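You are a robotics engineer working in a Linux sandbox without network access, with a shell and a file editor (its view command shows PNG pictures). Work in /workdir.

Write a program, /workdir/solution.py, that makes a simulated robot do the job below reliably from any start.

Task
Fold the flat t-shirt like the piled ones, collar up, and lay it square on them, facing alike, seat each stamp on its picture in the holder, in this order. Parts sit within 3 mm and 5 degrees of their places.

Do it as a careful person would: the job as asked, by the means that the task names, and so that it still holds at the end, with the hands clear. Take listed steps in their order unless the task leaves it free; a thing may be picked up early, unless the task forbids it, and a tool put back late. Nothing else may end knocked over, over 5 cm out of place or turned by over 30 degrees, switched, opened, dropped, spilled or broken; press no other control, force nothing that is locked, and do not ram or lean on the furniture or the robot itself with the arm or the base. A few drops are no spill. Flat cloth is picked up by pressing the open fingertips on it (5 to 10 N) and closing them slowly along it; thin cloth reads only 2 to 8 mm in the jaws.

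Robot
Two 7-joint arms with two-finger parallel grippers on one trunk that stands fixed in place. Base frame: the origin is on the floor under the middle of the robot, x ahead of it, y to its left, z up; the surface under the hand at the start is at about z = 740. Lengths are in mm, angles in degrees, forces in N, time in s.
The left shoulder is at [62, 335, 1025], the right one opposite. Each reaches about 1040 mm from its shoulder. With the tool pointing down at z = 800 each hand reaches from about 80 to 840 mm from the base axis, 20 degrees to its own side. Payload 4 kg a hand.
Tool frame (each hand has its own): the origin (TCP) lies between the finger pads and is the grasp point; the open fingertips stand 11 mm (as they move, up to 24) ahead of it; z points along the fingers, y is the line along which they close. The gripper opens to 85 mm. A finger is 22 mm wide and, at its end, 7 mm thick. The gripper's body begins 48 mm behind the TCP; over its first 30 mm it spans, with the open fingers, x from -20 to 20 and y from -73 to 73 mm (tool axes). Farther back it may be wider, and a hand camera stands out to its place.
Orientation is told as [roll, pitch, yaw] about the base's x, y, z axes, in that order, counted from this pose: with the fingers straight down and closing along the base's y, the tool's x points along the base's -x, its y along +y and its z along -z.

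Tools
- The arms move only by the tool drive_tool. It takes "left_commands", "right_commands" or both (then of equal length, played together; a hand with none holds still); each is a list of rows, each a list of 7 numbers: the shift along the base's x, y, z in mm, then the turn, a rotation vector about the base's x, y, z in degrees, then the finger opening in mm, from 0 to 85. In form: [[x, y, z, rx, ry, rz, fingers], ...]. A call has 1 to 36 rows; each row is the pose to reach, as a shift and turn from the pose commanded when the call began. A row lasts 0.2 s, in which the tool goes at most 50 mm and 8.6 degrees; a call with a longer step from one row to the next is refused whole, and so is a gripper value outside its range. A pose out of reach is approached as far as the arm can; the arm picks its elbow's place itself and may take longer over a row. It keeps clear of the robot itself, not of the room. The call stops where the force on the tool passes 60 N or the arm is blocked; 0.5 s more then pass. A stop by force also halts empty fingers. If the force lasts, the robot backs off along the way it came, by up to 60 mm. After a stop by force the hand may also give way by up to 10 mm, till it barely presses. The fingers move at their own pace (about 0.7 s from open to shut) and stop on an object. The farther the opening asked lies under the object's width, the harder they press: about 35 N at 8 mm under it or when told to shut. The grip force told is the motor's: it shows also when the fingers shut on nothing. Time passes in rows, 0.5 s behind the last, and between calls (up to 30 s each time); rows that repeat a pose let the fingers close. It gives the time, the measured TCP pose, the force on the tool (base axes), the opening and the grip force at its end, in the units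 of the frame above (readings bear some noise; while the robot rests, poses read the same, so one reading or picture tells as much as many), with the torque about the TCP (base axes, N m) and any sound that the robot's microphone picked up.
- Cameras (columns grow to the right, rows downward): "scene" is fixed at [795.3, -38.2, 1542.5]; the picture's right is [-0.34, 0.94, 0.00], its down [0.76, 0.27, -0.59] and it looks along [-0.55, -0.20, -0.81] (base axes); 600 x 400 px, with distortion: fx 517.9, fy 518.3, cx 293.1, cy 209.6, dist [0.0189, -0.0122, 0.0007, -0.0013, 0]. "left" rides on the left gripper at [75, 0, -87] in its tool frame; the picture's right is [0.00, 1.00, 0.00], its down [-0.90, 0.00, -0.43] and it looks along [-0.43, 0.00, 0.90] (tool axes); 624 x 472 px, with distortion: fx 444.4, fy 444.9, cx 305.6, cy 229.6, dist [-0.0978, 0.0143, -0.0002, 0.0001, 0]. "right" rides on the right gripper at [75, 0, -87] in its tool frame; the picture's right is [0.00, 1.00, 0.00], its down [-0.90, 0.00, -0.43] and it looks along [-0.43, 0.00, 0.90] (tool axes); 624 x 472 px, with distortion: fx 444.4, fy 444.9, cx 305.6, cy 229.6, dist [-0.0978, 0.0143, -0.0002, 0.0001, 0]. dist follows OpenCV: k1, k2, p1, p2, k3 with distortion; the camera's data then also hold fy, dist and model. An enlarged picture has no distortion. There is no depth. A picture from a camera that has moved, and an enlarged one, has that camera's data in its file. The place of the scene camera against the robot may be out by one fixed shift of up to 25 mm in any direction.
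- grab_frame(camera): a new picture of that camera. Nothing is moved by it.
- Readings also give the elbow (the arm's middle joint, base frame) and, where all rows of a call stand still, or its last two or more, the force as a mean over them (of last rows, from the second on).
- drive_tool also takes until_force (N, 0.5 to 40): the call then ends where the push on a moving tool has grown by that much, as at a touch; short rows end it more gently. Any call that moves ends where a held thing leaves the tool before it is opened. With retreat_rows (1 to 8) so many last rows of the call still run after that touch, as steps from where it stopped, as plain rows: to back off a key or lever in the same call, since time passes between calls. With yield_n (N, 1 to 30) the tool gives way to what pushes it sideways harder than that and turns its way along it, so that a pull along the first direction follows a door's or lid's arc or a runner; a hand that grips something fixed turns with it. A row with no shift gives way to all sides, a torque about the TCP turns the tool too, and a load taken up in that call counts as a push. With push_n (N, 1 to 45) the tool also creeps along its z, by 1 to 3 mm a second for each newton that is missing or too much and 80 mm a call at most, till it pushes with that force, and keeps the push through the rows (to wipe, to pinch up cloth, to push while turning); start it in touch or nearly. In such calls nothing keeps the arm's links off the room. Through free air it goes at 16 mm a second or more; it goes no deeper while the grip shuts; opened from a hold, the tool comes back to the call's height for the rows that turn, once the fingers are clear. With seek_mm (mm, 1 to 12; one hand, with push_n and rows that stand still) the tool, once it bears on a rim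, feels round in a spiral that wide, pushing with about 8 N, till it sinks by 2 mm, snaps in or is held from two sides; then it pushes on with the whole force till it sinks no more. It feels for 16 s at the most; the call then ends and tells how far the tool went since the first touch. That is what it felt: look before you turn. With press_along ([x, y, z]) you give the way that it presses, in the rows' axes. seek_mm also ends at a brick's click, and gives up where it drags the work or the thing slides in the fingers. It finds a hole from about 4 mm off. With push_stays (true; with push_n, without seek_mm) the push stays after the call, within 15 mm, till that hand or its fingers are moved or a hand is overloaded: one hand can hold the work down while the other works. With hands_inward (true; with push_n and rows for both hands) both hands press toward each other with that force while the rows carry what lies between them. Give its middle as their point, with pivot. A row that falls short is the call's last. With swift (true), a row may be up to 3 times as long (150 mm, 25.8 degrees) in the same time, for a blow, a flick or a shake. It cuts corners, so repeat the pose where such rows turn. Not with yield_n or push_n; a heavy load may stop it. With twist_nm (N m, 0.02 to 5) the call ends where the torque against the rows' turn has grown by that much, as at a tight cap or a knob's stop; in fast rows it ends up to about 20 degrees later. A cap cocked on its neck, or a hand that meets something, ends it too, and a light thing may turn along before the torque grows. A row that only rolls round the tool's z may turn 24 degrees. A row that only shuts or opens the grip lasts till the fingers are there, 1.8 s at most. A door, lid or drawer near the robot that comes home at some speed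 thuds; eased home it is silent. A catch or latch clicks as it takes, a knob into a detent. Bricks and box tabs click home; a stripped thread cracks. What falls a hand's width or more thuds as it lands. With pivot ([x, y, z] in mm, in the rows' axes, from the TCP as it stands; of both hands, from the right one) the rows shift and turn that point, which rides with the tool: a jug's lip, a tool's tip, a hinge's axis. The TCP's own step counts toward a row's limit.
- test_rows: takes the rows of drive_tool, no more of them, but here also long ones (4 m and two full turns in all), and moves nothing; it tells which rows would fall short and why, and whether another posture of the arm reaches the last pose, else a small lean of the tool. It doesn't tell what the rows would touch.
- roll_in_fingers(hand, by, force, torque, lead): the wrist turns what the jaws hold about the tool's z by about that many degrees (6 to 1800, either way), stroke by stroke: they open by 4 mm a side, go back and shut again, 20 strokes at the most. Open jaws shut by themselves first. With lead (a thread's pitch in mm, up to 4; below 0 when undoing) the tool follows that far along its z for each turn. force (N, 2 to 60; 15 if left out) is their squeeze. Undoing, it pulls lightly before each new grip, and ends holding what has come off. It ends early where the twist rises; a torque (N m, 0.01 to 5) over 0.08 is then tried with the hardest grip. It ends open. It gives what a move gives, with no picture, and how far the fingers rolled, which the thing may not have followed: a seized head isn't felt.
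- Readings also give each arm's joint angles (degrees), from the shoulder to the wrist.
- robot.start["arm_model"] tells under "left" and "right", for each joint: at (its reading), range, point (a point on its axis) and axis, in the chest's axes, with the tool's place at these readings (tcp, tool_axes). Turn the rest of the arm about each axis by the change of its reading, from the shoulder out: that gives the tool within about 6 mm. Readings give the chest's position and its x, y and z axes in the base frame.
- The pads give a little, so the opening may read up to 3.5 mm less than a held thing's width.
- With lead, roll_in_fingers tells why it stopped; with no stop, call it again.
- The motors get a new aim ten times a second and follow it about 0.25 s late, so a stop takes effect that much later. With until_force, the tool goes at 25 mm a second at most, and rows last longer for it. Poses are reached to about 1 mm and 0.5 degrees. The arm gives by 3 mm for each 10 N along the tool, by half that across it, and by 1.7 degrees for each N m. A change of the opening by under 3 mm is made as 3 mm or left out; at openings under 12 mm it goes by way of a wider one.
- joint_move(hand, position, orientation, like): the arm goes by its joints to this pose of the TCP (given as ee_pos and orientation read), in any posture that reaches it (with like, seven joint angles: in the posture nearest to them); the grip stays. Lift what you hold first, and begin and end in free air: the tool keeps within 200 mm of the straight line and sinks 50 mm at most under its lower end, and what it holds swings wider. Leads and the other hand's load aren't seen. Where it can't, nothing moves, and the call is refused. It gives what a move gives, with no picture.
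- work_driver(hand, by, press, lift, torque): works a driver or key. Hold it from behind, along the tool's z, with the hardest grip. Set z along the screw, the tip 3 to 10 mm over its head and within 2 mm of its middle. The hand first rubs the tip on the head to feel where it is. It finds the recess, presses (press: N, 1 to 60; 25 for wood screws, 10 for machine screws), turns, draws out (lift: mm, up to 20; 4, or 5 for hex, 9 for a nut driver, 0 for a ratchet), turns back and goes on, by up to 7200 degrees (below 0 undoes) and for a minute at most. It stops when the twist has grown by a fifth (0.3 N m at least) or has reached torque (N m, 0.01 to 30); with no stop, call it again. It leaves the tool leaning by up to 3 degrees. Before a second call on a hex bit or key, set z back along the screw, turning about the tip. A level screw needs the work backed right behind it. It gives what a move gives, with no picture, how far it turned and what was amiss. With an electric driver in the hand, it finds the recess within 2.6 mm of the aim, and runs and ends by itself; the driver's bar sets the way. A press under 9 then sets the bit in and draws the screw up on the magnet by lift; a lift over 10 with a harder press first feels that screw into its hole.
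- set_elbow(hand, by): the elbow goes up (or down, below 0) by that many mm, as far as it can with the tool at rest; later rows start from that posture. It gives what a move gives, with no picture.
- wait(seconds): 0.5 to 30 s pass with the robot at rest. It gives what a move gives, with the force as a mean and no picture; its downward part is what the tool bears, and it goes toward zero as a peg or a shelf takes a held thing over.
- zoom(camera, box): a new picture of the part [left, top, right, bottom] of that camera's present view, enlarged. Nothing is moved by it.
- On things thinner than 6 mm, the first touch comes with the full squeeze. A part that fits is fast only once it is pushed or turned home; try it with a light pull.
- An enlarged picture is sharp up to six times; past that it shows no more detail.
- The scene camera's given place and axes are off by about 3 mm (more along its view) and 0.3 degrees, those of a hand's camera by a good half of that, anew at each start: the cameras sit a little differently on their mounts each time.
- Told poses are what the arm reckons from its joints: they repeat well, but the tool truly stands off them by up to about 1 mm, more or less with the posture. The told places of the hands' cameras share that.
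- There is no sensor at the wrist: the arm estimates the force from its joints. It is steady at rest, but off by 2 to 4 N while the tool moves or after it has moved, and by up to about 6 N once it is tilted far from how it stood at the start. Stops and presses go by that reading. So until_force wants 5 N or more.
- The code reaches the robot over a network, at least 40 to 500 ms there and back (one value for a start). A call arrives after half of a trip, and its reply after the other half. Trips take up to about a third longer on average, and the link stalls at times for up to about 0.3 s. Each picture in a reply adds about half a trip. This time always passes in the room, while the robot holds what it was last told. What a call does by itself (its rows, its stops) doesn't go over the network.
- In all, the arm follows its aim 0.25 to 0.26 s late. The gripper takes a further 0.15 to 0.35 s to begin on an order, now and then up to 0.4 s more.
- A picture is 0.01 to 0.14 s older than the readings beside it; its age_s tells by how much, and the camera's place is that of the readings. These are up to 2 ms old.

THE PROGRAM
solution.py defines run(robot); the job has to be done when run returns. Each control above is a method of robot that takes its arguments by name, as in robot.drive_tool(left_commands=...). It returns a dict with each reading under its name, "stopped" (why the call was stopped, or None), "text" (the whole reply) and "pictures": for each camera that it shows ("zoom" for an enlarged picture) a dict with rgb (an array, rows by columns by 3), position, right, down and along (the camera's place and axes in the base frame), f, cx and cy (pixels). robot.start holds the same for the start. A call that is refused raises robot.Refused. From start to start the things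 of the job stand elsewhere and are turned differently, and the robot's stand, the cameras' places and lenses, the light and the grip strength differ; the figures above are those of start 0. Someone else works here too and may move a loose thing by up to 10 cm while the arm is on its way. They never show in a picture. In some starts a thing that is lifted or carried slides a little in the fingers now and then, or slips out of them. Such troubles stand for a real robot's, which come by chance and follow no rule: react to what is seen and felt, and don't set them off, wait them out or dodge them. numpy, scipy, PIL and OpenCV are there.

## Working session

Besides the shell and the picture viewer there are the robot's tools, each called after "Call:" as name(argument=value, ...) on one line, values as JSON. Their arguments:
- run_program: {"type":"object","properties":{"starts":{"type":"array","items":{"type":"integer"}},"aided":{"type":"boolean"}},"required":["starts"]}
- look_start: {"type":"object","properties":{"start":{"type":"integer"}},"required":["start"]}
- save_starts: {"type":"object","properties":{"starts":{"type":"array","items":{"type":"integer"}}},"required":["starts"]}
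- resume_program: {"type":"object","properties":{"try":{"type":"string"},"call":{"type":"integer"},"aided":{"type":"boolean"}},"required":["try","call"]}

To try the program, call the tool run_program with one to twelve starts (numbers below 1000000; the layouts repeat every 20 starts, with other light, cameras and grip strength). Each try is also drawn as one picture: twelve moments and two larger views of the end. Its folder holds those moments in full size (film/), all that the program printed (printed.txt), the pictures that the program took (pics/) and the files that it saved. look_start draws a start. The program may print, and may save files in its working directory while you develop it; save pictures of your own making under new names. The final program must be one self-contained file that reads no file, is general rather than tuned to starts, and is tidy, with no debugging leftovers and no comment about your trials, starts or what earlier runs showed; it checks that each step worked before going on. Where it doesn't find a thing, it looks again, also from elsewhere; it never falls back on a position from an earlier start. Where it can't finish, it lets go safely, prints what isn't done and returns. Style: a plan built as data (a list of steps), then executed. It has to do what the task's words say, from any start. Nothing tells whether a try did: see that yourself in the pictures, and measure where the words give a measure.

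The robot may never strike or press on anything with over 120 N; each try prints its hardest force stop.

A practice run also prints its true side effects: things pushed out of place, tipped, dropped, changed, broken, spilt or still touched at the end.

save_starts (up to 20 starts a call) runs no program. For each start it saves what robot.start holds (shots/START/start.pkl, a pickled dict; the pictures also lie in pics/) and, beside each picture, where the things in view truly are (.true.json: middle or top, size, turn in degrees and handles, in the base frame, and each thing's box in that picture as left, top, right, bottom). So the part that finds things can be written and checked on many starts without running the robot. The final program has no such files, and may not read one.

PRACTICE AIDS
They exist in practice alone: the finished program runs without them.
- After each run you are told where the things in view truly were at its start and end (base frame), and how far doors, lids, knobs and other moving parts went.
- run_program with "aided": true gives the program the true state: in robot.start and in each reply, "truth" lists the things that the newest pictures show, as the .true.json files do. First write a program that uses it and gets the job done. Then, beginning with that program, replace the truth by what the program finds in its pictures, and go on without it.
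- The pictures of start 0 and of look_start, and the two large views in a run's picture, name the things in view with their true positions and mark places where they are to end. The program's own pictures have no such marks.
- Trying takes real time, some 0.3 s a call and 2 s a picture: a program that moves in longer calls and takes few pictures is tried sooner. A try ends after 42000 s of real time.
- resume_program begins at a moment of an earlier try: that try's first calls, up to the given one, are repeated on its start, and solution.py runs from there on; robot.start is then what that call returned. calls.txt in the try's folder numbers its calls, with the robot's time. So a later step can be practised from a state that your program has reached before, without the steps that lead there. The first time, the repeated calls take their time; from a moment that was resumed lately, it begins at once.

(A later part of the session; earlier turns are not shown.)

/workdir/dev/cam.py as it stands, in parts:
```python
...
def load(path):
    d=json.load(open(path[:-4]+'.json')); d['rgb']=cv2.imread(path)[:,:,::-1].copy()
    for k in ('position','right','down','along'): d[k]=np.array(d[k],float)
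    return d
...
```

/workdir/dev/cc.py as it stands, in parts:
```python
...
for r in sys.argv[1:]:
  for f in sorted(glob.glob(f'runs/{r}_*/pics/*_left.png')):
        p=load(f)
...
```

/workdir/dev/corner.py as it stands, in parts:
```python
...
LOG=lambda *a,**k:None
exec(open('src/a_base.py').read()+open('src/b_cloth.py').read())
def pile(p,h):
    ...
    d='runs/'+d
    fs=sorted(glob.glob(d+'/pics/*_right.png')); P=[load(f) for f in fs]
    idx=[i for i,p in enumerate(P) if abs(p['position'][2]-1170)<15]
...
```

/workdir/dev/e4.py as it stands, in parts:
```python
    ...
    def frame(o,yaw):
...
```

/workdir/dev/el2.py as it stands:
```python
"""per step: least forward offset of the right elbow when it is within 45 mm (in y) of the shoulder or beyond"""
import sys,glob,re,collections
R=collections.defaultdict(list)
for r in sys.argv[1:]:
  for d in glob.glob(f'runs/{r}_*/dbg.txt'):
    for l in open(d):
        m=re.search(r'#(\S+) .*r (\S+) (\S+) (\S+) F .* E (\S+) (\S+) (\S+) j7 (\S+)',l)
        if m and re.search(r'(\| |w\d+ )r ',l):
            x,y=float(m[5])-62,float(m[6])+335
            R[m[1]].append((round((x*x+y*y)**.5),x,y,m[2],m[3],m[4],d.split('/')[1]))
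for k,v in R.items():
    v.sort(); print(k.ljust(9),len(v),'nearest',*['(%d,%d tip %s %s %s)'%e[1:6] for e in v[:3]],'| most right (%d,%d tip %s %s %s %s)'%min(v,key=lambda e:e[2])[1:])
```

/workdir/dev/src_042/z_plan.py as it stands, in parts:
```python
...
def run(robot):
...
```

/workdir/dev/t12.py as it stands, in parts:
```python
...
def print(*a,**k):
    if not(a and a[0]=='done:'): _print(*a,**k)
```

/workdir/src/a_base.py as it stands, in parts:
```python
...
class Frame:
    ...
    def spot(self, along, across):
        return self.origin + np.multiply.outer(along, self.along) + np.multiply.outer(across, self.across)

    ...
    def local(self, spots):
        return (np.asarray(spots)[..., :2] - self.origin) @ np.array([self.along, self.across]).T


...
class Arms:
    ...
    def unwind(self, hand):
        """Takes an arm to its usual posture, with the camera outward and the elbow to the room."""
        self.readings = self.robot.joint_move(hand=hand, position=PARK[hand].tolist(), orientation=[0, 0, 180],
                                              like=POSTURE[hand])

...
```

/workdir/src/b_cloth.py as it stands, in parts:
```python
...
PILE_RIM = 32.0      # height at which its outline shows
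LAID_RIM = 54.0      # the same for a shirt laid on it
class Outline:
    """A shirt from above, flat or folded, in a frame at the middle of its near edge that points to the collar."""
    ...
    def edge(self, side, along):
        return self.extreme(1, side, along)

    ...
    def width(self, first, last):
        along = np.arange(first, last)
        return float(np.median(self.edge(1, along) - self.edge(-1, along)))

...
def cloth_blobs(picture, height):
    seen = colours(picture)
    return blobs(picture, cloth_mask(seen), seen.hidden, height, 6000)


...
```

View /workdir/dev/m.jpg

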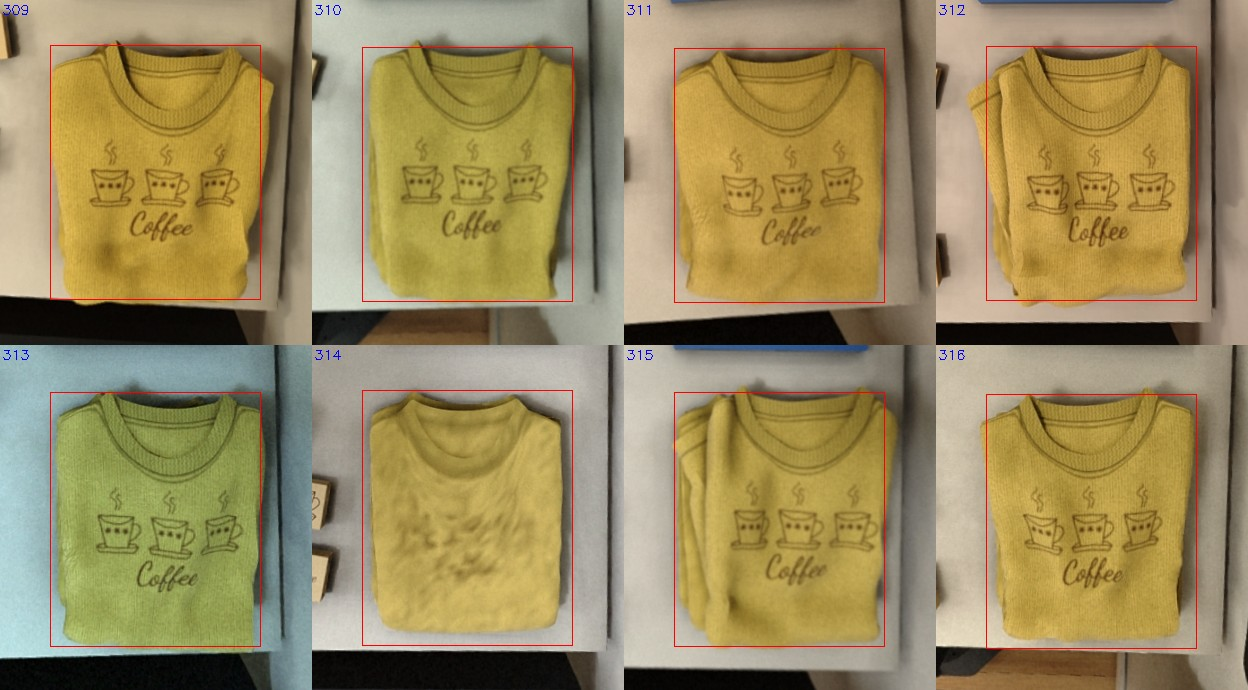

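Call:
run_program(starts=[314,305,301,309,313,300,298,291,312,315], aided=true)

```text
start 314: the program ran to its end; ended at 281 s after 145 calls; force stops 0; side effects: none; picture: runs/045_start314/film.png
truly, at the start (base frame, mm): stamped yellow t-shirt middle [481.0, 70.0, 742.0], its own corners (two of the hem, then the upper outer ends) [[250.0, 237.0, 742.0], [250.0, -96.0, 742.0], [596.0, -182.0, 743.0], [596.0, 322.0, 743.0]], the middle of its top edge [684.0, 70.0, 742.0], 100% lying open; wooden coffee stamp middle [285.0, -183.0, 749.0], turned -100.0 degrees; wooden cup stamp middle [355.0, -182.0, 749.0], turned -99.0 degrees; wooden steam stamp middle [433.0, -148.0, 749.0], turned -110.0 degrees; folded yellow t-shirt middle [349.0, -344.0, 771.0], turned -90.0 degrees; folded yellow t-shirt middle [359.0, -341.0, 750.0], turned -92.0 degrees; blue stamp holder middle [560.0, -350.0, 747.0], turned -90.0 degrees
truly, at the end (base frame, mm): stamped yellow t-shirt middle [348.0, -341.0, 795.0], its own corners (two of the hem, then the upper outer ends) [[444.0, -316.0, 790.0], [448.0, -378.0, 793.0], [389.0, -294.0, 795.0], [403.0, -340.0, 786.0]], the middle of its top edge [461.0, -357.0, 785.0], 26% lying open; wooden coffee stamp middle [560.0, -351.0, 757.0], turned -90.0 degrees; wooden cup stamp middle [560.0, -412.0, 757.0], turned -90.0 degrees; wooden steam stamp middle [560.0, -289.0, 757.0], turned -90.0 degrees; folded yellow t-shirt middle [349.0, -344.0, 771.0], turned -90.0 degrees; folded yellow t-shirt middle [359.0, -341.0, 750.0], turned -92.0 degrees; blue stamp holder middle [560.0, -350.0, 747.0], turned -90.0 degrees; brown ink cube middle [670.0, -400.0, 749.0], turned -90.0 degrees
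laid shirt: edges within 11 mm and size within 18 mm of the pile's, collar 6 mm off its middle

start 305: the program ran to its end; ended at 350 s after 211 calls; force stops 0; side effects: none; picture: runs/045_start305/film.png
truly, at the start (base frame, mm): stamped yellow t-shirt middle [481.0, 70.0, 742.0], its own corners (two of the hem, then the upper outer ends) [[250.0, 237.0, 742.0], [250.0, -96.0, 742.0], [596.0, -182.0, 743.0], [596.0, 322.0, 743.0]], the middle of its top edge [684.0, 70.0, 742.0], 100% lying open; wooden coffee stamp middle [275.0, -162.0, 749.0], turned -122.0 degrees; wooden cup stamp middle [366.0, -188.0, 749.0], turned -78.0 degrees; wooden steam stamp middle [437.0, -157.0, 749.0], turned -69.0 degrees; blue stamp holder middle [560.0, -350.0, 747.0], turned -90.0 degrees; brown ink cube middle [670.0, -400.0, 749.0], turned -90.0 degrees; folded yellow t-shirt middle [346.0, -345.0, 771.0], turned -92.0 degrees; folded yellow t-shirt middle [356.0, -344.0, 750.0], turned -95.0 degrees
truly, at the end (base frame, mm): stamped yellow t-shirt middle [343.0, -349.0, 796.0], its own corners (two of the hem, then the upper outer ends) [[433.0, -258.0, 784.0], [411.0, -388.0, 802.0], [402.0, -337.0, 795.0], [384.0, -383.0, 797.0]], the middle of its top edge [458.0, -355.0, 783.0], 26% lying open; wooden coffee stamp middle [564.0, -350.0, 757.0], turned -90.0 degrees; wooden cup stamp middle [564.0, -413.0, 757.0], turned -90.0 degrees; wooden steam stamp middle [565.0, -288.0, 757.0], turned -90.0 degrees; folded yellow t-shirt middle [346.0, -345.0, 771.0], turned -92.0 degrees; folded yellow t-shirt middle [356.0, -344.0, 750.0], turned -95.0 degrees; blue stamp holder middle [565.0, -350.0, 747.0], turned -90.0 degrees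; brown ink cube middle [670.0, -400.0, 749.0], turned -90.0 degrees
laid shirt: edges within 13 mm and size within 23 mm of the pile's, collar 14 mm off its middle
trying again: a move ended early: stopped in row 22 (right hand): the held thing left the tool; the commanded pose is now the measured one
trying again: a move ended early: stopped in row 6 (right hand): the held thing left the tool; the commanded pose is now the measured one
trying again: the stamp does not go into its pocket

start 301: the program ran to its end; ended at 278 s after 172 calls; force stops 0; side effects: none; picture: runs/045_start301/film.png
truly, at the start (base frame, mm): stamped yellow t-shirt middle [474.0, 112.0, 742.0], its own corners (two of the hem, then the upper outer ends) [[244.0, 281.0, 742.0], [241.0, -52.0, 742.0], [587.0, -141.0, 743.0], [591.0, 363.0, 743.0]], the middle of its top edge [677.0, 110.0, 742.0], 100% lying open; wooden coffee stamp middle [253.0, -170.0, 749.0], turned -78.0 degrees; wooden cup stamp middle [351.0, -132.0, 749.0], turned -97.0 degrees; wooden steam stamp middle [457.0, -132.0, 749.0], turned -97.0 degrees; folded yellow t-shirt middle [344.0, -342.0, 771.0], turned -89.0 degrees; folded yellow t-shirt middle [354.0, -338.0, 750.0], turned -92.0 degrees; blue stamp holder middle [560.0, -350.0, 747.0], turned -90.0 degrees; brown ink cube middle [670.0, -400.0, 749.0], turned -90.0 degrees
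truly, at the end (base frame, mm): stamped yellow t-shirt middle [344.0, -336.0, 795.0], its own corners (two of the hem, then the upper outer ends) [[450.0, -275.0, 785.0], [452.0, -395.0, 788.0], [393.0, -303.0, 793.0], [389.0, -371.0, 788.0]], the middle of its top edge [454.0, -332.0, 785.0], 27% lying open; wooden coffee stamp middle [561.0, -350.0, 757.0], turned -90.0 degrees; wooden cup stamp middle [560.0, -412.0, 757.0], turned -90.0 degrees; wooden steam stamp middle [560.0, -287.0, 757.0], turned -89.0 degrees; folded yellow t-shirt middle [344.0, -342.0, 771.0], turned -89.0 degrees; folded yellow t-shirt middle [354.0, -338.0, 750.0], turned -92.0 degrees; blue stamp holder middle [560.0, -350.0, 747.0], turned -90.0 degrees; brown ink cube middle [670.0, -400.0, 749.0], turned -90.0 degrees
laid shirt: edges within 15 mm and size within 20 mm of the pile's, collar 3 mm off its middle
trying again: a move ended early: stopped in row 7 (right hand): the held thing left the tool; the commanded pose is now the measured one

start 309: the program ran to its end; ended at 250 s after 151 calls; force stops 0; side effects: none; picture: runs/045_start309/film.png
truly, at the start (base frame, mm): stamped yellow t-shirt middle [481.0, 70.0, 742.0], its own corners (two of the hem, then the upper outer ends) [[250.0, 237.0, 742.0], [250.0, -96.0, 742.0], [596.0, -182.0, 743.0], [596.0, 322.0, 743.0]], the middle of its top edge [684.0, 70.0, 742.0], 100% lying open; wooden coffee stamp middle [274.0, -144.0, 749.0], turned -102.0 degrees; wooden cup stamp middle [348.0, -166.0, 749.0], turned -93.0 degrees; wooden steam stamp middle [461.0, -179.0, 749.0], turned -79.0 degrees; folded yellow t-shirt middle [347.0, -354.0, 771.0], turned -87.0 degrees; blue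 stamp holder middle [560.0, -350.0, 747.0], turned -90.0 degrees; folded yellow t-shirt middle [359.0, -348.0, 750.0], turned -89.0 degrees; brown ink cube middle [670.0, -400.0, 749.0], turned -90.0 degrees
truly, at the end (base frame, mm): stamped yellow t-shirt middle [346.0, -351.0, 796.0], its own corners (two of the hem, then the upper outer ends) [[442.0, -296.0, 789.0], [445.0, -373.0, 792.0], [408.0, -311.0, 800.0], [391.0, -397.0, 792.0]], the middle of its top edge [455.0, -348.0, 783.0], 25% lying open; wooden coffee stamp middle [560.0, -351.0, 757.0], turned -90.0 degrees; wooden cup stamp middle [560.0, -412.0, 757.0], turned -90.0 degrees; wooden steam stamp middle [559.0, -288.0, 757.0], turned -90.0 degrees; folded yellow t-shirt middle [347.0, -354.0, 771.0], turned -87.0 degrees; folded yellow t-shirt middle [359.0, -348.0, 750.0], turned -89.0 degrees; blue stamp holder middle [560.0, -350.0, 747.0], turned -90.0 degrees; brown ink cube middle [670.0, -400.0, 749.0], turned -90.0 degrees
laid shirt: edges within 13 mm and size within 18 mm of the pile's, collar 5 mm off its middle
trying again: a move ended early: stopped in row 7 (right hand): the held thing left the tool; the commanded pose is now the measured one

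start 313: the program ran to its end; ended at 243 s after 136 calls; force stops 0; side effects: none; picture: runs/045_start313/film.png
truly, at the start (base frame, mm): stamped yellow t-shirt middle [518.0, 138.0, 742.0], its own corners (two of the hem, then the upper outer ends) [[275.0, 287.0, 742.0], [299.0, -45.0, 742.0], [650.0, -106.0, 743.0], [615.0, 397.0, 743.0]], the middle of its top edge [720.0, 152.0, 742.0], 100% lying open; wooden coffee stamp middle [268.0, -141.0, 749.0], turned -85.0 degrees; wooden cup stamp middle [347.0, -145.0, 749.0], turned -64.0 degrees; wooden steam stamp middle [473.0, -170.0, 749.0], turned -89.0 degrees; folded yellow t-shirt middle [352.0, -358.0, 771.0], turned -91.0 degrees; folded yellow t-shirt middle [362.0, -356.0, 750.0], turned -94.0 degrees; blue stamp holder middle [560.0, -350.0, 747.0], turned -90.0 degrees; brown ink cube middle [670.0, -400.0, 749.0], turned -90.0 degrees
truly, at the end (base frame, mm): stamped yellow t-shirt middle [350.0, -357.0, 795.0], its own corners (two of the hem, then the upper outer ends) [[458.0, -336.0, 793.0], [454.0, -386.0, 792.0], [389.0, -298.0, 798.0], [409.0, -402.0, 796.0]], the middle of its top edge [461.0, -368.0, 793.0], 25% lying open; wooden coffee stamp middle [560.0, -350.0, 757.0], turned -90.0 degrees; wooden cup stamp middle [560.0, -412.0, 757.0], turned -90.0 degrees; wooden steam stamp middle [560.0, -287.0, 757.0], turned -90.0 degrees; folded yellow t-shirt middle [352.0, -358.0, 771.0], turned -91.0 degrees; folded yellow t-shirt middle [362.0, -356.0, 750.0], turned -94.0 degrees; blue stamp holder middle [560.0, -350.0, 747.0], turned -90.0 degrees; brown ink cube middle [670.0, -400.0, 749.0], turned -90.0 degrees
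laid shirt: edges within 7 mm and size within 14 mm of the pile's, collar 7 mm off its middle

start 300: the program ran to its end; ended at 295 s after 134 calls; force stops 0; side effects: none; picture: runs/045_start300/film.png
truly, at the start (base frame, mm): stamped yellow t-shirt middle [465.0, 134.0, 742.0], its own corners (two of the hem, then the upper outer ends) [[227.0, 291.0, 742.0], [240.0, -41.0, 742.0], [590.0, -113.0, 743.0], [570.0, 391.0, 743.0]], the middle of its top edge [668.0, 142.0, 742.0], 100% lying open; wooden coffee stamp middle [284.0, -156.0, 749.0], turned -69.0 degrees; wooden cup stamp middle [356.0, -164.0, 749.0], turned -75.0 degrees; wooden steam stamp middle [457.0, -136.0, 749.0], turned -107.0 degrees; folded yellow t-shirt middle [352.0, -352.0, 771.0], turned -93.0 degrees; folded yellow t-shirt middle [362.0, -353.0, 750.0], turned -96.0 degrees; blue stamp holder middle [560.0, -350.0, 747.0], turned -90.0 degrees; brown ink cube middle [670.0, -400.0, 749.0], turned -90.0 degrees
truly, at the end (base frame, mm): stamped yellow t-shirt middle [346.0, -354.0, 799.0], its own corners (two of the hem, then the upper outer ends) [[454.0, -308.0, 788.0], [431.0, -388.0, 794.0], [393.0, -300.0, 801.0], [389.0, -391.0, 794.0]], the middle of its top edge [449.0, -348.0, 783.0], 24% lying open; wooden coffee stamp middle [560.0, -350.0, 757.0], turned -90.0 degrees; wooden cup stamp middle [560.0, -412.0, 757.0], turned -90.0 degrees; wooden steam stamp middle [559.0, -288.0, 757.0], turned -90.0 degrees; folded yellow t-shirt middle [352.0, -352.0, 771.0], turned -94.0 degrees; folded yellow t-shirt middle [362.0, -353.0, 750.0], turned -96.0 degrees; blue stamp holder middle [560.0, -350.0, 747.0], turned -90.0 degrees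; brown ink cube middle [670.0, -400.0, 749.0], turned -90.0 degrees
laid shirt: edges within 11 mm and size within 14 mm of the pile's, collar 7 mm off its middle

start 298: the program ran to its end; ended at 259 s after 145 calls; force stops 0; side effects: none; picture: runs/045_start298/film.png
truly, at the start (base frame, mm): stamped yellow t-shirt middle [493.0, 132.0, 742.0], its own corners (two of the hem, then the upper outer ends) [[257.0, 292.0, 742.0], [266.0, -41.0, 742.0], [615.0, -117.0, 743.0], [601.0, 388.0, 743.0]], the middle of its top edge [696.0, 138.0, 742.0], 100% lying open; wooden coffee stamp middle [252.0, -192.0, 749.0], turned -86.0 degrees; wooden cup stamp middle [333.0, -161.0, 749.0], turned -97.0 degrees; wooden steam stamp middle [419.0, -169.0, 749.0], turned -104.0 degrees; blue stamp holder middle [560.0, -350.0, 747.0], turned -90.0 degrees; folded yellow t-shirt middle [353.0, -362.0, 771.0], turned -90.0 degrees; folded yellow t-shirt middle [363.0, -358.0, 750.0], turned -92.0 degrees; brown ink cube middle [670.0, -400.0, 749.0], turned -90.0 degrees
truly, at the end (base frame, mm): stamped yellow t-shirt middle [352.0, -371.0, 795.0], its own corners (two of the hem, then the upper outer ends) [[449.0, -333.0, 789.0], [455.0, -399.0, 786.0], [405.0, -338.0, 802.0], [402.0, -393.0, 798.0]], the middle of its top edge [462.0, -373.0, 784.0], 27% lying open; wooden coffee stamp middle [560.0, -351.0, 757.0], turned -89.0 degrees; wooden cup stamp middle [559.0, -412.0, 757.0], turned -90.0 degrees; wooden steam stamp middle [560.0, -289.0, 757.0], turned -90.0 degrees; folded yellow t-shirt middle [353.0, -362.0, 771.0], turned -90.0 degrees; folded yellow t-shirt middle [363.0, -358.0, 750.0], turned -92.0 degrees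; blue stamp holder middle [560.0, -350.0, 747.0], turned -90.0 degrees; brown ink cube middle [670.0, -400.0, 749.0], turned -90.0 degrees
laid shirt: edges within 15 mm and size within 18 mm of the pile's, collar 5 mm off its middle

start 291: the program ran to its end; ended at 263 s after 147 calls; force stops 0; side effects: none; picture: runs/045_start291/film.png
truly, at the start (base frame, mm): stamped yellow t-shirt middle [481.0, 20.0, 742.0], its own corners (two of the hem, then the upper outer ends) [[250.0, 187.0, 742.0], [250.0, -146.0, 742.0], [596.0, -232.0, 743.0], [596.0, 272.0, 743.0]], the middle of its top edge [684.0, 20.0, 742.0], 100% lying open; wooden coffee stamp middle [288.0, -182.0, 749.0], turned -113.0 degrees; wooden cup stamp middle [368.0, -222.0, 749.0], turned -92.0 degrees; wooden steam stamp middle [451.0, -185.0, 749.0], turned -74.0 degrees; folded yellow t-shirt middle [355.0, -395.0, 771.0], turned -93.0 degrees; folded yellow t-shirt middle [365.0, -395.0, 750.0], turned -96.0 degrees; blue stamp holder middle [560.0, -400.0, 747.0], turned -90.0 degrees; brown ink cube middle [670.0, -450.0, 749.0], turned -90.0 degrees
truly, at the end (base frame, mm): stamped yellow t-shirt middle [348.0, -391.0, 796.0], its own corners (two of the hem, then the upper outer ends) [[449.0, -365.0, 783.0], [441.0, -408.0, 789.0], [381.0, -325.0, 803.0], [378.0, -409.0, 798.0]], the middle of its top edge [461.0, -397.0, 783.0], 24% lying open; wooden coffee stamp middle [560.0, -400.0, 757.0], turned -90.0 degrees; wooden cup stamp middle [561.0, -462.0, 757.0], turned -90.0 degrees; wooden steam stamp middle [560.0, -338.0, 757.0], turned -90.0 degrees; folded yellow t-shirt middle [355.0, -395.0, 771.0], turned -93.0 degrees; folded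 yellow t-shirt middle [365.0, -395.0, 750.0], turned -96.0 degrees; blue stamp holder middle [560.0, -400.0, 747.0], turned -90.0 degrees; brown ink cube middle [670.0, -450.0, 749.0], turned -90.0 degrees
laid shirt: edges within 8 mm and size within 13 mm of the pile's, collar 2 mm off its middle

start 312: the program ran to its end; ended at 363 s after 160 calls; force stops 0; side effects: none; picture: runs/045_start312/film.png
truly, at the start (base frame, mm): stamped yellow t-shirt middle [512.0, 135.0, 742.0], its own corners (two of the hem, then the upper outer ends) [[293.0, 317.0, 742.0], [270.0, -15.0, 742.0], [609.0, -125.0, 743.0], [644.0, 378.0, 743.0]], the middle of its top edge [714.0, 120.0, 742.0], 100% lying open; wooden coffee stamp middle [266.0, -190.0, 749.0], turned -83.0 degrees; wooden cup stamp middle [365.0, -167.0, 749.0], turned -83.0 degrees; wooden steam stamp middle [444.0, -188.0, 749.0], turned -105.0 degrees; folded yellow t-shirt middle [363.0, -362.0, 771.0], turned -90.0 degrees; folded yellow t-shirt middle [373.0, -359.0, 750.0], turned -93.0 degrees; blue stamp holder middle [560.0, -350.0, 747.0], turned -90.0 degrees
truly, at the end (base frame, mm): stamped yellow t-shirt middle [361.0, -362.0, 795.0], its own corners (two of the hem, then the upper outer ends) [[471.0, -295.0, 786.0], [458.0, -414.0, 789.0], [395.0, -305.0, 798.0], [400.0, -393.0, 798.0]], the middle of its top edge [474.0, -361.0, 783.0], 27% lying open; wooden coffee stamp middle [561.0, -350.0, 757.0], turned -90.0 degrees; wooden cup stamp middle [560.0, -412.0, 757.0], turned -90.0 degrees; wooden steam stamp middle [561.0, -288.0, 757.0], turned -90.0 degrees; folded yellow t-shirt middle [363.0, -362.0, 771.0], turned -90.0 degrees; folded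 yellow t-shirt middle [373.0, -359.0, 750.0], turned -93.0 degrees; blue stamp holder middle [561.0, -350.0, 747.0], turned -90.0 degrees; brown ink cube middle [670.0, -400.0, 749.0], turned -90.0 degrees
laid shirt: edges within 9 mm and size within 14 mm of the pile's, collar 0 mm off its middle
trying again: the fingers missed the stamp

start 315: the program ran to its end; ended at 262 s after 147 calls; force stops 0; side effects: none; picture: runs/045_start315/film.png
truly, at the start (base frame, mm): stamped yellow t-shirt middle [465.0, 82.0, 742.0], its own corners (two of the hem, then the upper outer ends) [[219.0, 226.0, 742.0], [250.0, -105.0, 742.0], [601.0, -159.0, 743.0], [556.0, 343.0, 743.0]], the middle of its top edge [667.0, 100.0, 742.0], 100% lying open; wooden coffee stamp middle [256.0, -214.0, 749.0], turned -87.0 degrees; wooden cup stamp middle [361.0, -210.0, 749.0], turned -103.0 degrees; wooden steam stamp middle [461.0, -181.0, 749.0], turned -89.0 degrees; folded yellow t-shirt middle [365.0, -405.0, 771.0], turned -89.0 degrees; blue stamp holder middle [560.0, -400.0, 747.0], turned -90.0 degrees; folded yellow t-shirt middle [375.0, -400.0, 750.0], turned -91.0 degrees; brown ink cube middle [670.0, -450.0, 749.0], turned -90.0 degrees
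truly, at the end (base frame, mm): stamped yellow t-shirt middle [362.0, -405.0, 796.0], its own corners (two of the hem, then the upper outer ends) [[461.0, -371.0, 787.0], [462.0, -441.0, 786.0], [395.0, -342.0, 799.0], [405.0, -452.0, 793.0]], the middle of its top edge [471.0, -397.0, 783.0], 25% lying open; wooden coffee stamp middle [561.0, -400.0, 757.0], turned -89.0 degrees; wooden cup stamp middle [560.0, -462.0, 757.0], turned -90.0 degrees; wooden steam stamp middle [560.0, -338.0, 757.0], turned -90.0 degrees; folded yellow t-shirt middle [365.0, -405.0, 771.0], turned -89.0 degrees; folded yellow t-shirt middle [375.0, -400.0, 750.0], turned -91.0 degrees; blue stamp holder middle [560.0, -400.0, 747.0], turned -90.0 degrees; brown ink cube middle [670.0, -450.0, 749.0], turned -90.0 degrees
laid shirt: edges within 7 mm and size within 9 mm of the pile's, collar 6 mm off its middle
```

```bash
cd /workdir && python3 dev/el2.py 045 | cut -c1-200; python3 dev/ev3.py 045 | cut -c1-150
```

```text
_j        1033 nearest (32,44 tip 434 -220 999) (45,36 tip 460 -310 1049) (45,38 tip 460 -310 1050) | most right (259,-70 tip 561 -462 819 045_start315)
291  W L1 89 | L  83 R  75 W 158 | flare   7  18 | max 183 min 158 len 242 | v  98  -86 u -7  8 | col  -2 ang  1.6
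298  W L1 96 | L  98 R  72 W 170 | flare  13  28 | max 203 min 175 len 246 | v  95 -108 u -8  8 | col  -5 ang  0.3
300  W L1 84 | L  64 R  97 W 161 | flare  11  11 | max 179 min 158 len 242 | v  89  -90 u -13  2 | col   7 ang -0.2
301  W L1 76 | L  81 R  80 W 161 | flare  21  24 | max 204 min 162 len 243 | v 107  -97 u -8  5 | col  -3 ang  3.2
305  W L1 84 | L  81 R  75 W 157 | flare  27   6 | max 189 min 154 len 250 | v 101  -89 u -14 10 | col -14 ang  3.1
309  W L1 84 | L  73 R  89 W 162 | flare  29  13 | max 203 min 155 len 248 | v 104  -99 u -14  3 | col  -5 ang -0.0
312  W L1 86 | L  76 R  91 W 168 | flare  23  17 | max 199 min 165 len 242 | v 100  -99 u -4  9 | col   0 ang  0.2
313  W L1 88 | L  77 R  79 W 156 | flare  27  15 | max 199 min 158 len 238 | v 100  -99 u -5  4 | col  -7 ang -1.2
314  W L1 87 | L  90 R  79 W 169 | flare  15   4 | max 199 min 168 len 249 | v  95 -104 u -11  8 | col  -6 ang -3.2
315  W L1 86 | L  72 R  88 W 160 | flare   8  16 | max 186 min 165 len 239 | v  92  -95 u -3  7 | col   6 ang -1.0
045 mean [ 86.   79.6  82.5 162.1  18.1  15.1 194.5 161.8 243.8  97.9 -96.6  -8.6   6.5  -2.9   0.3]
045 sd   [4.8 9.1 7.8 4.7 7.9 7.1 8.7 6.2 3.9 5.2 6.5 3.8 2.5 5.9 1.9]
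```

View /workdir/dev/m.jpg

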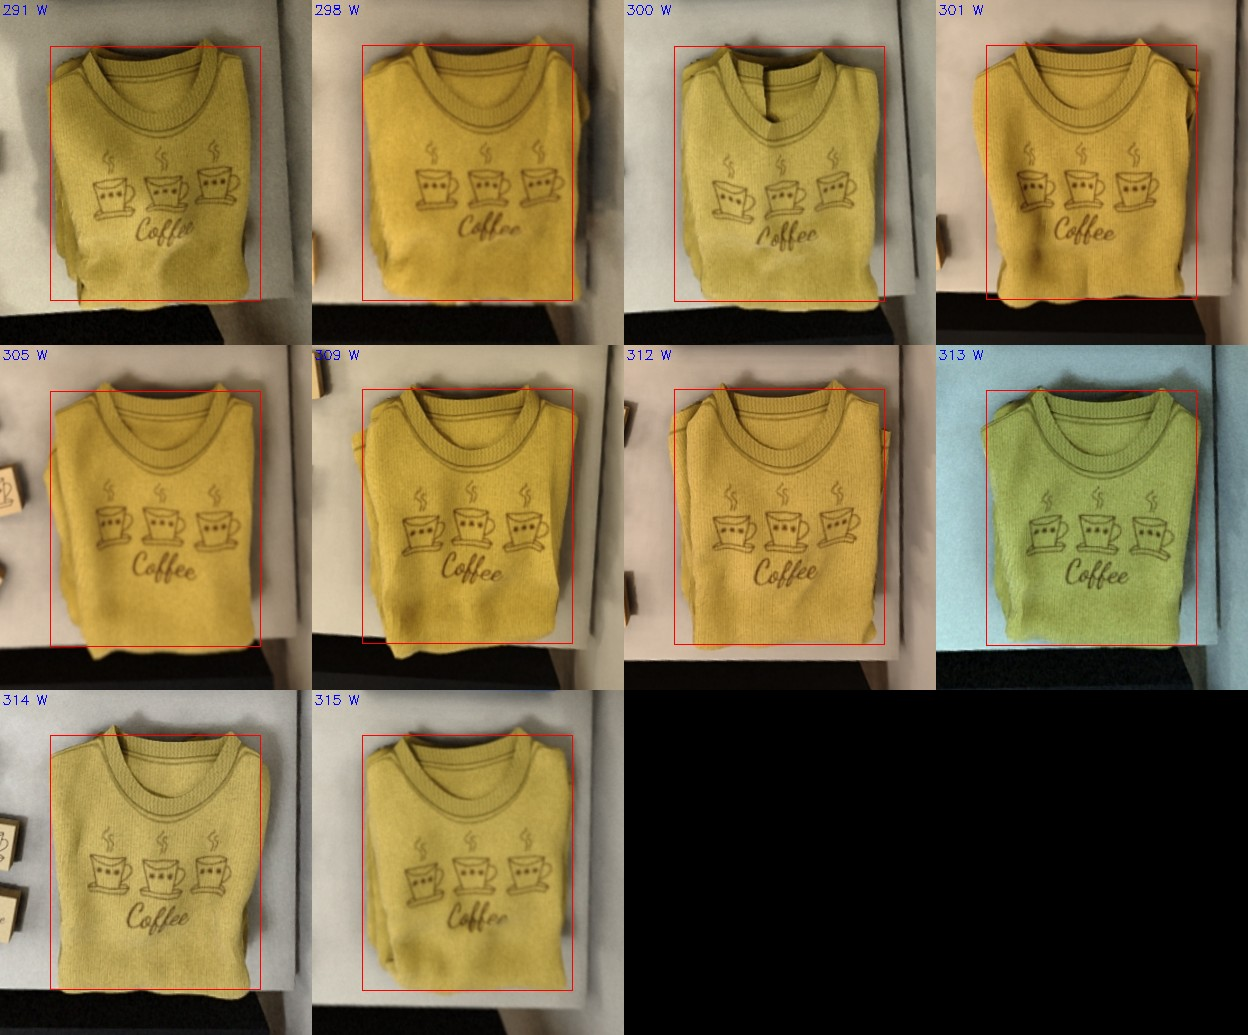

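```bash
cd /workdir && ls runs/045_start300 runs/045_start300/film | head -40; ls dev | tr '\n' ' '; grep -v '^     J' runs/045_start300/dbg.txt | sed -n 1,75p | cut -c1-190
```

```text
runs/045_start300:
calls.txt
dbg.txt
film
film.png
pics
printed.txt
solution.py

runs/045_start300/film:
00_0s.png
01_26s.png
02_50s.png
03_64s.png
04_88s.png
05_107s.png
06_133s.png
07_158s.png
08_190s.png
09_215s.png
10_260s.png
11_295s.png
away.py c.jpg c_stamps_024.txt c_stamps_026.txt c_stamps_old.txt cam.py cc.py chk_tuck.py clean_029.txt clean_034.txt clean_036.txt clean_039.txt clean_042.txt corner.py dbg.py e1.py e2.py e3.py e4.py el.py el2.py ev.py ev2.py ev3.py flat.py h.jpg hf.py kin.py lib0.py m.jpg m030.jpg m031.jpg m032.jpg m2.jpg m_left.jpg m_right.jpg m_scene.jpg mont.py noaway.py pat.py pl.py prof.py r1.py rec.pkl rec.py rec0.pkl rec2.py rec3.py s.jpg src_020 src_029 src_034 src_036 src_039 src_042 ss.py st.py st2.py st3.py st4.npy st4.py strips.py sum.py t1.py t10.py t11.py t12.py t2.py t3.py t4.py t5.py t6.py t7.py t8.py t9.py tilt.py v.py wall.py x.py variant 0 W
  #_j t2 w1 l 480 200 1056 F 2 0 0 op 85.1 E 192 324 1424 j7 158 | r 450 -261 1036 F -2 0 0 op 85.1 E 201 -74 1328 j7 -142 
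  #_j t22 w15 r 460 -310 1049 F -1 2 0 op 85.1 E 107 -299 1442 j7 4 
pile: 227 x 183 mm at 355, -355, turned -3.4 degrees
  #_j t24 w17 r 449 -329 1057 F 0 0 -0 op 85.1 E 127 -279 1437 j7 5 
  #_j t26 w19 l 500 100 1178 F 3 0 0 op 85.1 E 119 301 1441 j7 -40 
shirt: 448 x 517 mm at 459, 134, turned 2.3 degrees
  #_j t32 w24 l 631 233 779 F 2 -0 -0 op 42.6 E 327 266 1344 j7 -32 | r 248 214 776 F -0 0 -1 op 41.4 E 108 -4 1286 j7 -53 
as seen left 0.014
as seen right 0.000
  #_j t36 w32 l 630 232 750 F 1 -0 0 op 42.6 E 343 256 1327 j7 -33 | r 249 214 744 F 0 1 -1 op 41.4 E 110 8 1270 j7 -52 
  #_j t44 w162 l 635 232 746 F -0 -0 8 op 4.9 E 348 256 1322 j7 -32 | r 251 216 742 F 1 1 6 op 4.2 E 112 8 1270 j7 -52 
  #_j t47 w214 l 644 59 919 F 1 1 0 op 4.6 E 276 199 1361 j7 -42 | r 258 37 916 F 0 1 0 op 4.2 E 89 -170 1413 j7 -47 
  #_j t50 w257 l 638 203 779 F 2 1 0 op 4.6 E 329 251 1338 j7 -34 | r 252 184 774 F 0 1 2 op 4.2 E 110 -16 1300 j7 -51 
  #_j t52 w279 l 637 234 755 F 1 1 1 op 4.6 E 344 261 1328 j7 -32 | r 252 216 751 F 1 2 -0 op 4.2 E 114 5 1274 j7 -52 
  #_j t53 w299 l 637 234 755 F 1 0 1 op 20.5 E 344 261 1328 j7 -32 | r 252 216 751 F -0 1 -0 op 20.1 E 114 4 1275 j7 -52 
  #_j t55 w312 l 637 239 784 F 2 -1 1 op 20.5 E 328 274 1345 j7 -30 | r 251 219 780 F -1 1 -0 op 20.1 E 109 -3 1285 j7 -54 
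  #_j t57 w315 l 637 239 944 F 2 -0 1 op 20.5 E 247 314 1401 j7 -24 | r 251 221 940 F -1 0 -0 op 20.1 E 104 -50 1336 j7 -57 
  #_j t62 w319 r 449 -328 1057 F -1 -0 -0 op 85.1 E 127 -282 1438 j7 4 
  #_j t64 w321 l 414 133 1178 F 2 0 0 op 85.1 E 41 344 1445 j7 -42 
shirt: 445 x 340 mm at 466, 125, turned 2.7 degrees
tucked -6 2
  #_j t70 w325 l 646 95 779 F 1 1 1 op 42.2 E 339 208 1315 j7 -56 | r 263 75 775 F 1 1 0 op 42.6 E 120 -69 1349 j7 -41 
as seen left 0.013
as seen right 0.000
  #_j t73 w333 l 646 95 749 F 1 -0 0 op 42.2 E 348 192 1299 j7 -58 | r 263 75 745 F 0 1 -0 op 42.6 E 131 -53 1333 j7 -40 
  #_j t81 w444 l 650 94 746 F 0 0 8 op 4.9 E 352 193 1295 j7 -57 | r 264 77 743 F 1 -0 7 op 4.6 E 134 -53 1333 j7 -39 
  #_j t84 w491 l 642 251 904 F 1 -1 0 op 4.9 E 273 333 1388 j7 -31 | r 255 229 903 F 1 -0 -1 op 4.6 E 108 -33 1319 j7 -57 
  #_j t88 w537 l 651 125 779 F 2 1 1 op 4.9 E 339 222 1320 j7 -53 | r 263 107 774 F 0 -0 -0 op 4.6 E 121 -55 1338 j7 -44 
  #_j t89 w562 l 652 94 754 F 2 0 1 op 4.9 E 350 195 1298 j7 -55 | r 264 73 750 F -0 1 0 op 4.6 E 135 -59 1338 j7 -40 
  #_j t91 w584 l 652 94 754 F 2 0 1 op 19.8 E 350 196 1299 j7 -55 | r 264 73 750 F -0 2 -0 op 20.5 E 134 -59 1338 j7 -40 
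  #_j t92 w600 l 653 89 784 F 2 0 1 op 19.8 E 338 202 1314 j7 -54 | r 265 70 780 F -1 2 -1 op 20.5 E 126 -77 1354 j7 -42 
  #_j t94 w602 l 652 89 945 F 2 1 0 op 19.8 E 286 247 1370 j7 -44 | r 264 69 940 F -1 0 0 op 20.5 E 92 -159 1408 j7 -48 
  #_j t98 w604 r 449 -329 1056 F -2 2 1 op 85.1 E 130 -276 1436 j7 5 
  #_j t101 w606 l 422 124 1178 F 3 0 -0 op 85.1 E 54 339 1445 j7 -43 
shirt: 444 x 173 mm at 464, 147, turned 1.1 degrees
tucked 12 4
  #_j t103 w608 r 449 -329 1057 F -0 1 0 op 85.1 E 129 -277 1436 j7 5 
pile: 226 x 183 mm at 354, -355, turned -3.4 degrees
  #_j t107 w612 l 456 306 1019 F 1 0 0 op 60.4 E 185 352 1426 j7 -60 | r 402 -56 1015 F -0 1 -0 op 60.4 E 109 -156 1405 j7 -108 
  #_j t110 w614 l 458 182 780 F 2 1 1 op 80.6 E 319 335 1356 j7 -42 | r 459 111 776 F 0 0 0 op 80.6 E 200 2 1243 j7 -112 
as seen left 0.004
as seen right 0.013
  #_j t113 w623 l 458 183 750 F 2 1 1 op 80.6 E 344 345 1335 j7 -37 | r 459 110 745 F -1 1 -0 op 80.6 E 205 9 1228 j7 -111 
  #_j t125 w859 l 458 180 749 F 1 2 7 op 7.6 E 344 343 1335 j7 -37 | r 461 112 745 F -0 0 7 op 7.2 E 204 9 1228 j7 -111 
  #_j t128 w931 l 457 180 1013 F 2 1 0 op 7.6 E 92 337 1444 j7 -53 | r 457 110 1005 F -1 1 2 op 7.2 E 85 -48 1336 j7 -124 
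  #_j t133 w1025 l 510 -330 1015 F 1 1 1 op 7.6 E 242 94 1322 j7 -126 | r 507 -397 1010 F -2 1 1 op 7.2 E 138 -258 1432 j7 -68 
  #_j t136 w1099 l 369 -322 868 F 2 0 0 op 7.2 E 244 87 1315 j7 -123 | r 364 -390 863 F -0 1 -0 op 7.2 E 185 -239 1416 j7 -58 
  #_j t139 w1163 l 287 -317 808 F 2 2 1 op 7.2 E 284 80 1278 j7 -121 | r 283 -386 803 F -0 1 -1 op 6.8 E 269 -215 1372 j7 -51 
  #_j t141 w1192 l 287 -318 807 F 2 1 1 op 26.2 E 285 80 1278 j7 -121 | r 282 -385 803 F -0 1 -2 op 25.8 E 268 -215 1372 j7 -51 
  #_j t142 w1211 l 280 -316 846 F 1 1 0 op 26.2 E 266 90 1302 j7 -124 | r 276 -384 840 F -1 0 -3 op 25.8 E 226 -219 1395 j7 -56 
  #_j t144 w1217 l 331 -319 975 F 1 0 -0 op 26.2 E 225 113 1345 j7 -133 | r 326 -388 971 F -1 1 0 op 25.8 E 107 -279 1440 j7 -75 
  #_j t150 w1221 l 480 200 1056 F 2 0 0 op 85.1 E 180 287 1426 j7 -85 | r 450 -259 1036 F 0 1 0 op 85.1 E 141 -270 1433 j7 69 
  #_j t153 w1223 r 449 -329 1058 F -1 0 1 op 85.1 E 129 -270 1436 j7 7 
pile: 238 x 179 mm at 351, -355, turned -3.6 degrees
  #_j t156 w1226 l 449 401 1056 F 2 -1 1 op 85.1 E 146 333 1437 j7 -56 
  #_j t158 w1227 r 526 -355 895 F -0 1 1 op 85.1 E 216 -233 1404 j7 22 
  #_j t162 w1232 r 434 -171 999 F -1 -0 0 op 85.1 E 97 -259 1438 j7 -18 
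  #_j t169 w1238 r 355 -167 811 F 0 0 0 op 57.4 E 187 -208 1407 j7 94 
measure [ 357.7 -167.1   15.6   15.6    0.    -0.2]
  #_j t173 w1243 r 557 -414 800 F -0 1 0 op 57.4 E 343 -305 1335 j7 119 
measure [ 561.  -415.     4.7    0.4    0.1   -0.3]
  #_j t178 w1247 r 357 -165 812 F -1 0 1 op 57.4 E 188 -208 1407 j7 94 
measure [ 357.7 -166.7   15.8   15.6   -0.    -0.1]
grasp [ 357. -165.   19.   16.    0.    0.] True
  #_j t180 w1249 r 358 -165 775 F -1 1 1 op 57.4 E 219 -194 1390 j7 96 
  #_j t182 w1250 r 357 -165 745 F -1 1 0 op 57.4 E 246 -183 1373 j7 101 
  #_j t184 w1252 r 357 -166 746 F -1 2 0 op 45.2 E 244 -180 1372 j7 100 
way [[357.0, -165.0], [397.0, -42.0], [560.0, -42.0], [560.0, -223.0]] 28.0
  #_j t190 w1259 r 559 -222 773 F 0 1 -1 op 44.8 E 331 -205 1322 j7 97 
hold -0.0 0.99
  #_j t196 w1265 r 560 -415 773 F 0 1 -1 op 44.8 E 356 -315 1323 j7 117 
hold -0.0 0.99
  #_j t198 w1267 r 561 -413 765 F -0 0 1 op 44.8 E 361 -312 1319 j7 118 
  #_j t200 w1269 r 560 -414 754 F -2 1 5 op 44.8 E 366 -315 1313 j7 118 
```

View /workdir/dev/s.jpg

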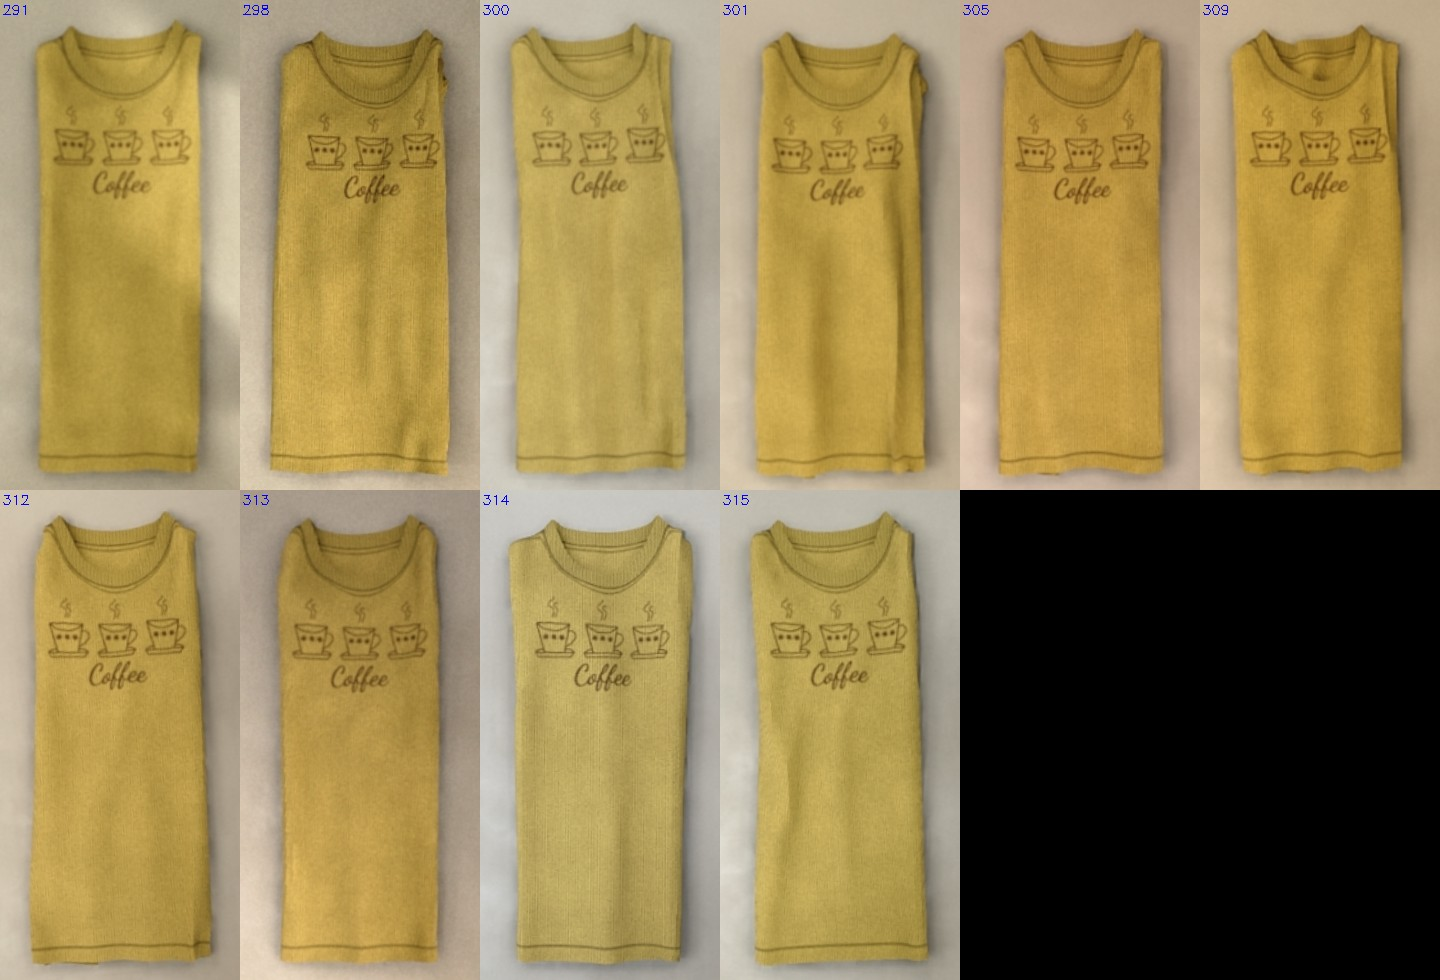

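```bash
cd /workdir && cat > dev/reg.py <<'EOF'
"""usage: reg.py run... : does the strip's shape predict the laid shirt's shear?"""
import sys,glob,re,os,pickle; sys.path.insert(0,'dev')
from cam import load
exec(open('src/a_base.py').read()+open('src/b_cloth.py').read())
def pile(p,h):
    b=[b for b in cloth_blobs(p,h) if not b.cut and b.area>25000 and np.ptp(b.rim,axis=0).max()<340]
    return Outline(b[0]) if b else None
C=pickle.load(open('dev/reg.pkl','rb')) if os.path.exists('dev/reg.pkl') else {}
rows=[]
for r in sys.argv[1:]:
  for d in sorted(glob.glob(f'runs/{r}_*')):
    if d=='runs/043_start314': continue
    if d not in C:
        S=[]
        for f in sorted(glob.glob(d+'/pics/*_left.png')):
            p=load(f)
            if abs(p['position'][2]-1310)>15: continue
            b=[b for b in cloth_blobs(p,5.) if not b.cut and b.area>45000 and np.ptp(b.rim[:,0])>300]
            if b: S.append(Outline(b[0]))
        c=[s for s in S if s.width(30,200)<215][-1]
        ps=[p for p in map(load,sorted(glob.glob(d+'/pics/*_right.png'))) if abs(p['position'][2]-1170)<15]
        C[d]=(c,pile(ps[-2],PILE_RIM),pile(ps[-1],LAID_RIM))
    c,B,T=C[d]; F=B.frame
    e=lambda side,u: np.median(c.edge(side,np.arange(u-15,u+15)))
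    mid=lambda u:(e(1,u)+e(-1,u))/2; w=lambda u:e(1,u)-e(-1,u)
    rim=F.local(T.frame.spot(*T.rim.T)); col=F.local(T.frame.spot(T.length,T.collar))[1]
    top=rim[rim[:,0]>130]
    rows.append([c.collar-mid(217),mid(380)-mid(217),w(30),w(217),w(380),col,top[:,1].max(),top[:,1].min(),T.collar_width-B.collar_width,T.collar_width-c.collar_width,int(d.split('start')[1]),int(r)])
pickle.dump(C,open('dev/reg.pkl','wb'))
R=np.array(rows); np.set_printoptions(precision=2,suppress=True,linewidth=200)
names='s_collar s_shoulder w_hem w_mid w_sh | col vmax vmin'
print(names); print('mean',R[:,:8].mean(0)); print('sd  ',R[:,:8].std(0))
print(np.corrcoef(R[:,:8].T)[5:])
for k in (5,6,7):
    A=np.c_[np.ones(len(R)),R[:,:5]-R[:,:5].mean(0)]; b=np.linalg.lstsq(A,R[:,k],rcond=None)[0]; print(k,b,'resid %.1f'%(R[:,k]-A@b).std())
print(R[np.argsort(-R[:,6])[:8]].round(0)); print(R[np.argsort(R[:,8])[:6]].round(0))
EOF
python3 dev/reg.py 038 039 042 043 045
```

```text
s_collar s_shoulder w_hem w_mid w_sh | col vmax vmin
mean [  1.23   1.74 164.19 160.91 159.67  -2.96  94.59 -94.32]
sd   [5.37 2.93 7.25 5.62 6.44 8.31 6.09 7.11]
[[ 0.35  0.17  0.07 -0.09 -0.23  1.    0.33  0.73]
 [ 0.01 -0.16  0.18  0.09 -0.03  0.33  1.    0.25]
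 [ 0.16  0.07 -0.05 -0.37 -0.48  0.73  0.25  1.  ]]
5 [-2.96  0.71 -0.51  0.19  0.04 -0.3 ] resid 7.5
6 [94.59  0.39 -0.98  0.22  0.06 -0.06] resid 5.7
7 [-94.32   0.07   0.14   0.31  -0.5   -0.34] resid 6.0
[[  6.   1. 169. 163. 158.   1. 112. -89.  10.   0. 312.  43.]
 [  4.   5. 181. 168. 159.   1. 112. -89.   6.  -4. 285.  39.]
 [ -0.  -4. 166. 161. 160.   9. 107. -97.  12.  -2. 301.  45.]
 [  2.   0. 151. 149. 152.  -1. 106. -86.  12.  -2. 288.  39.]
 [  8.   4. 159. 162. 162.  -2. 104. -99.  10.   4. 309.  45.]
 [  5.   3. 173. 162. 155.  16. 103. -82.  16.   2. 291.  39.]
 [ -1.   2. 165. 163. 162.   4. 101. -86.  12.   2. 292.  39.]
 [  4.   1. 156. 154. 155.  -1. 101. -86.  12.   0. 270.  38.]]
[[ 16.  10. 166. 161. 157.   7.  88. -90.  -6. -16. 300.  45.]
 [  5.   3. 163. 158. 157.   1.  91. -85.   0.   0. 294.  39.]
 [ -3.  -1. 154. 156. 158.   1.  98. -93.   2.  -8. 306.  42.]
 [-12.   1. 168. 162. 158. -12.  87. -93.   4.  -2. 267.  38.]
 [  1.   3. 167. 164. 162.   2.  91. -91.   6.  -6. 302.  42.]
 [  2.   3. 167. 161. 158.  -5.  89. -97.   6.  -2. 310.  43.]]
```

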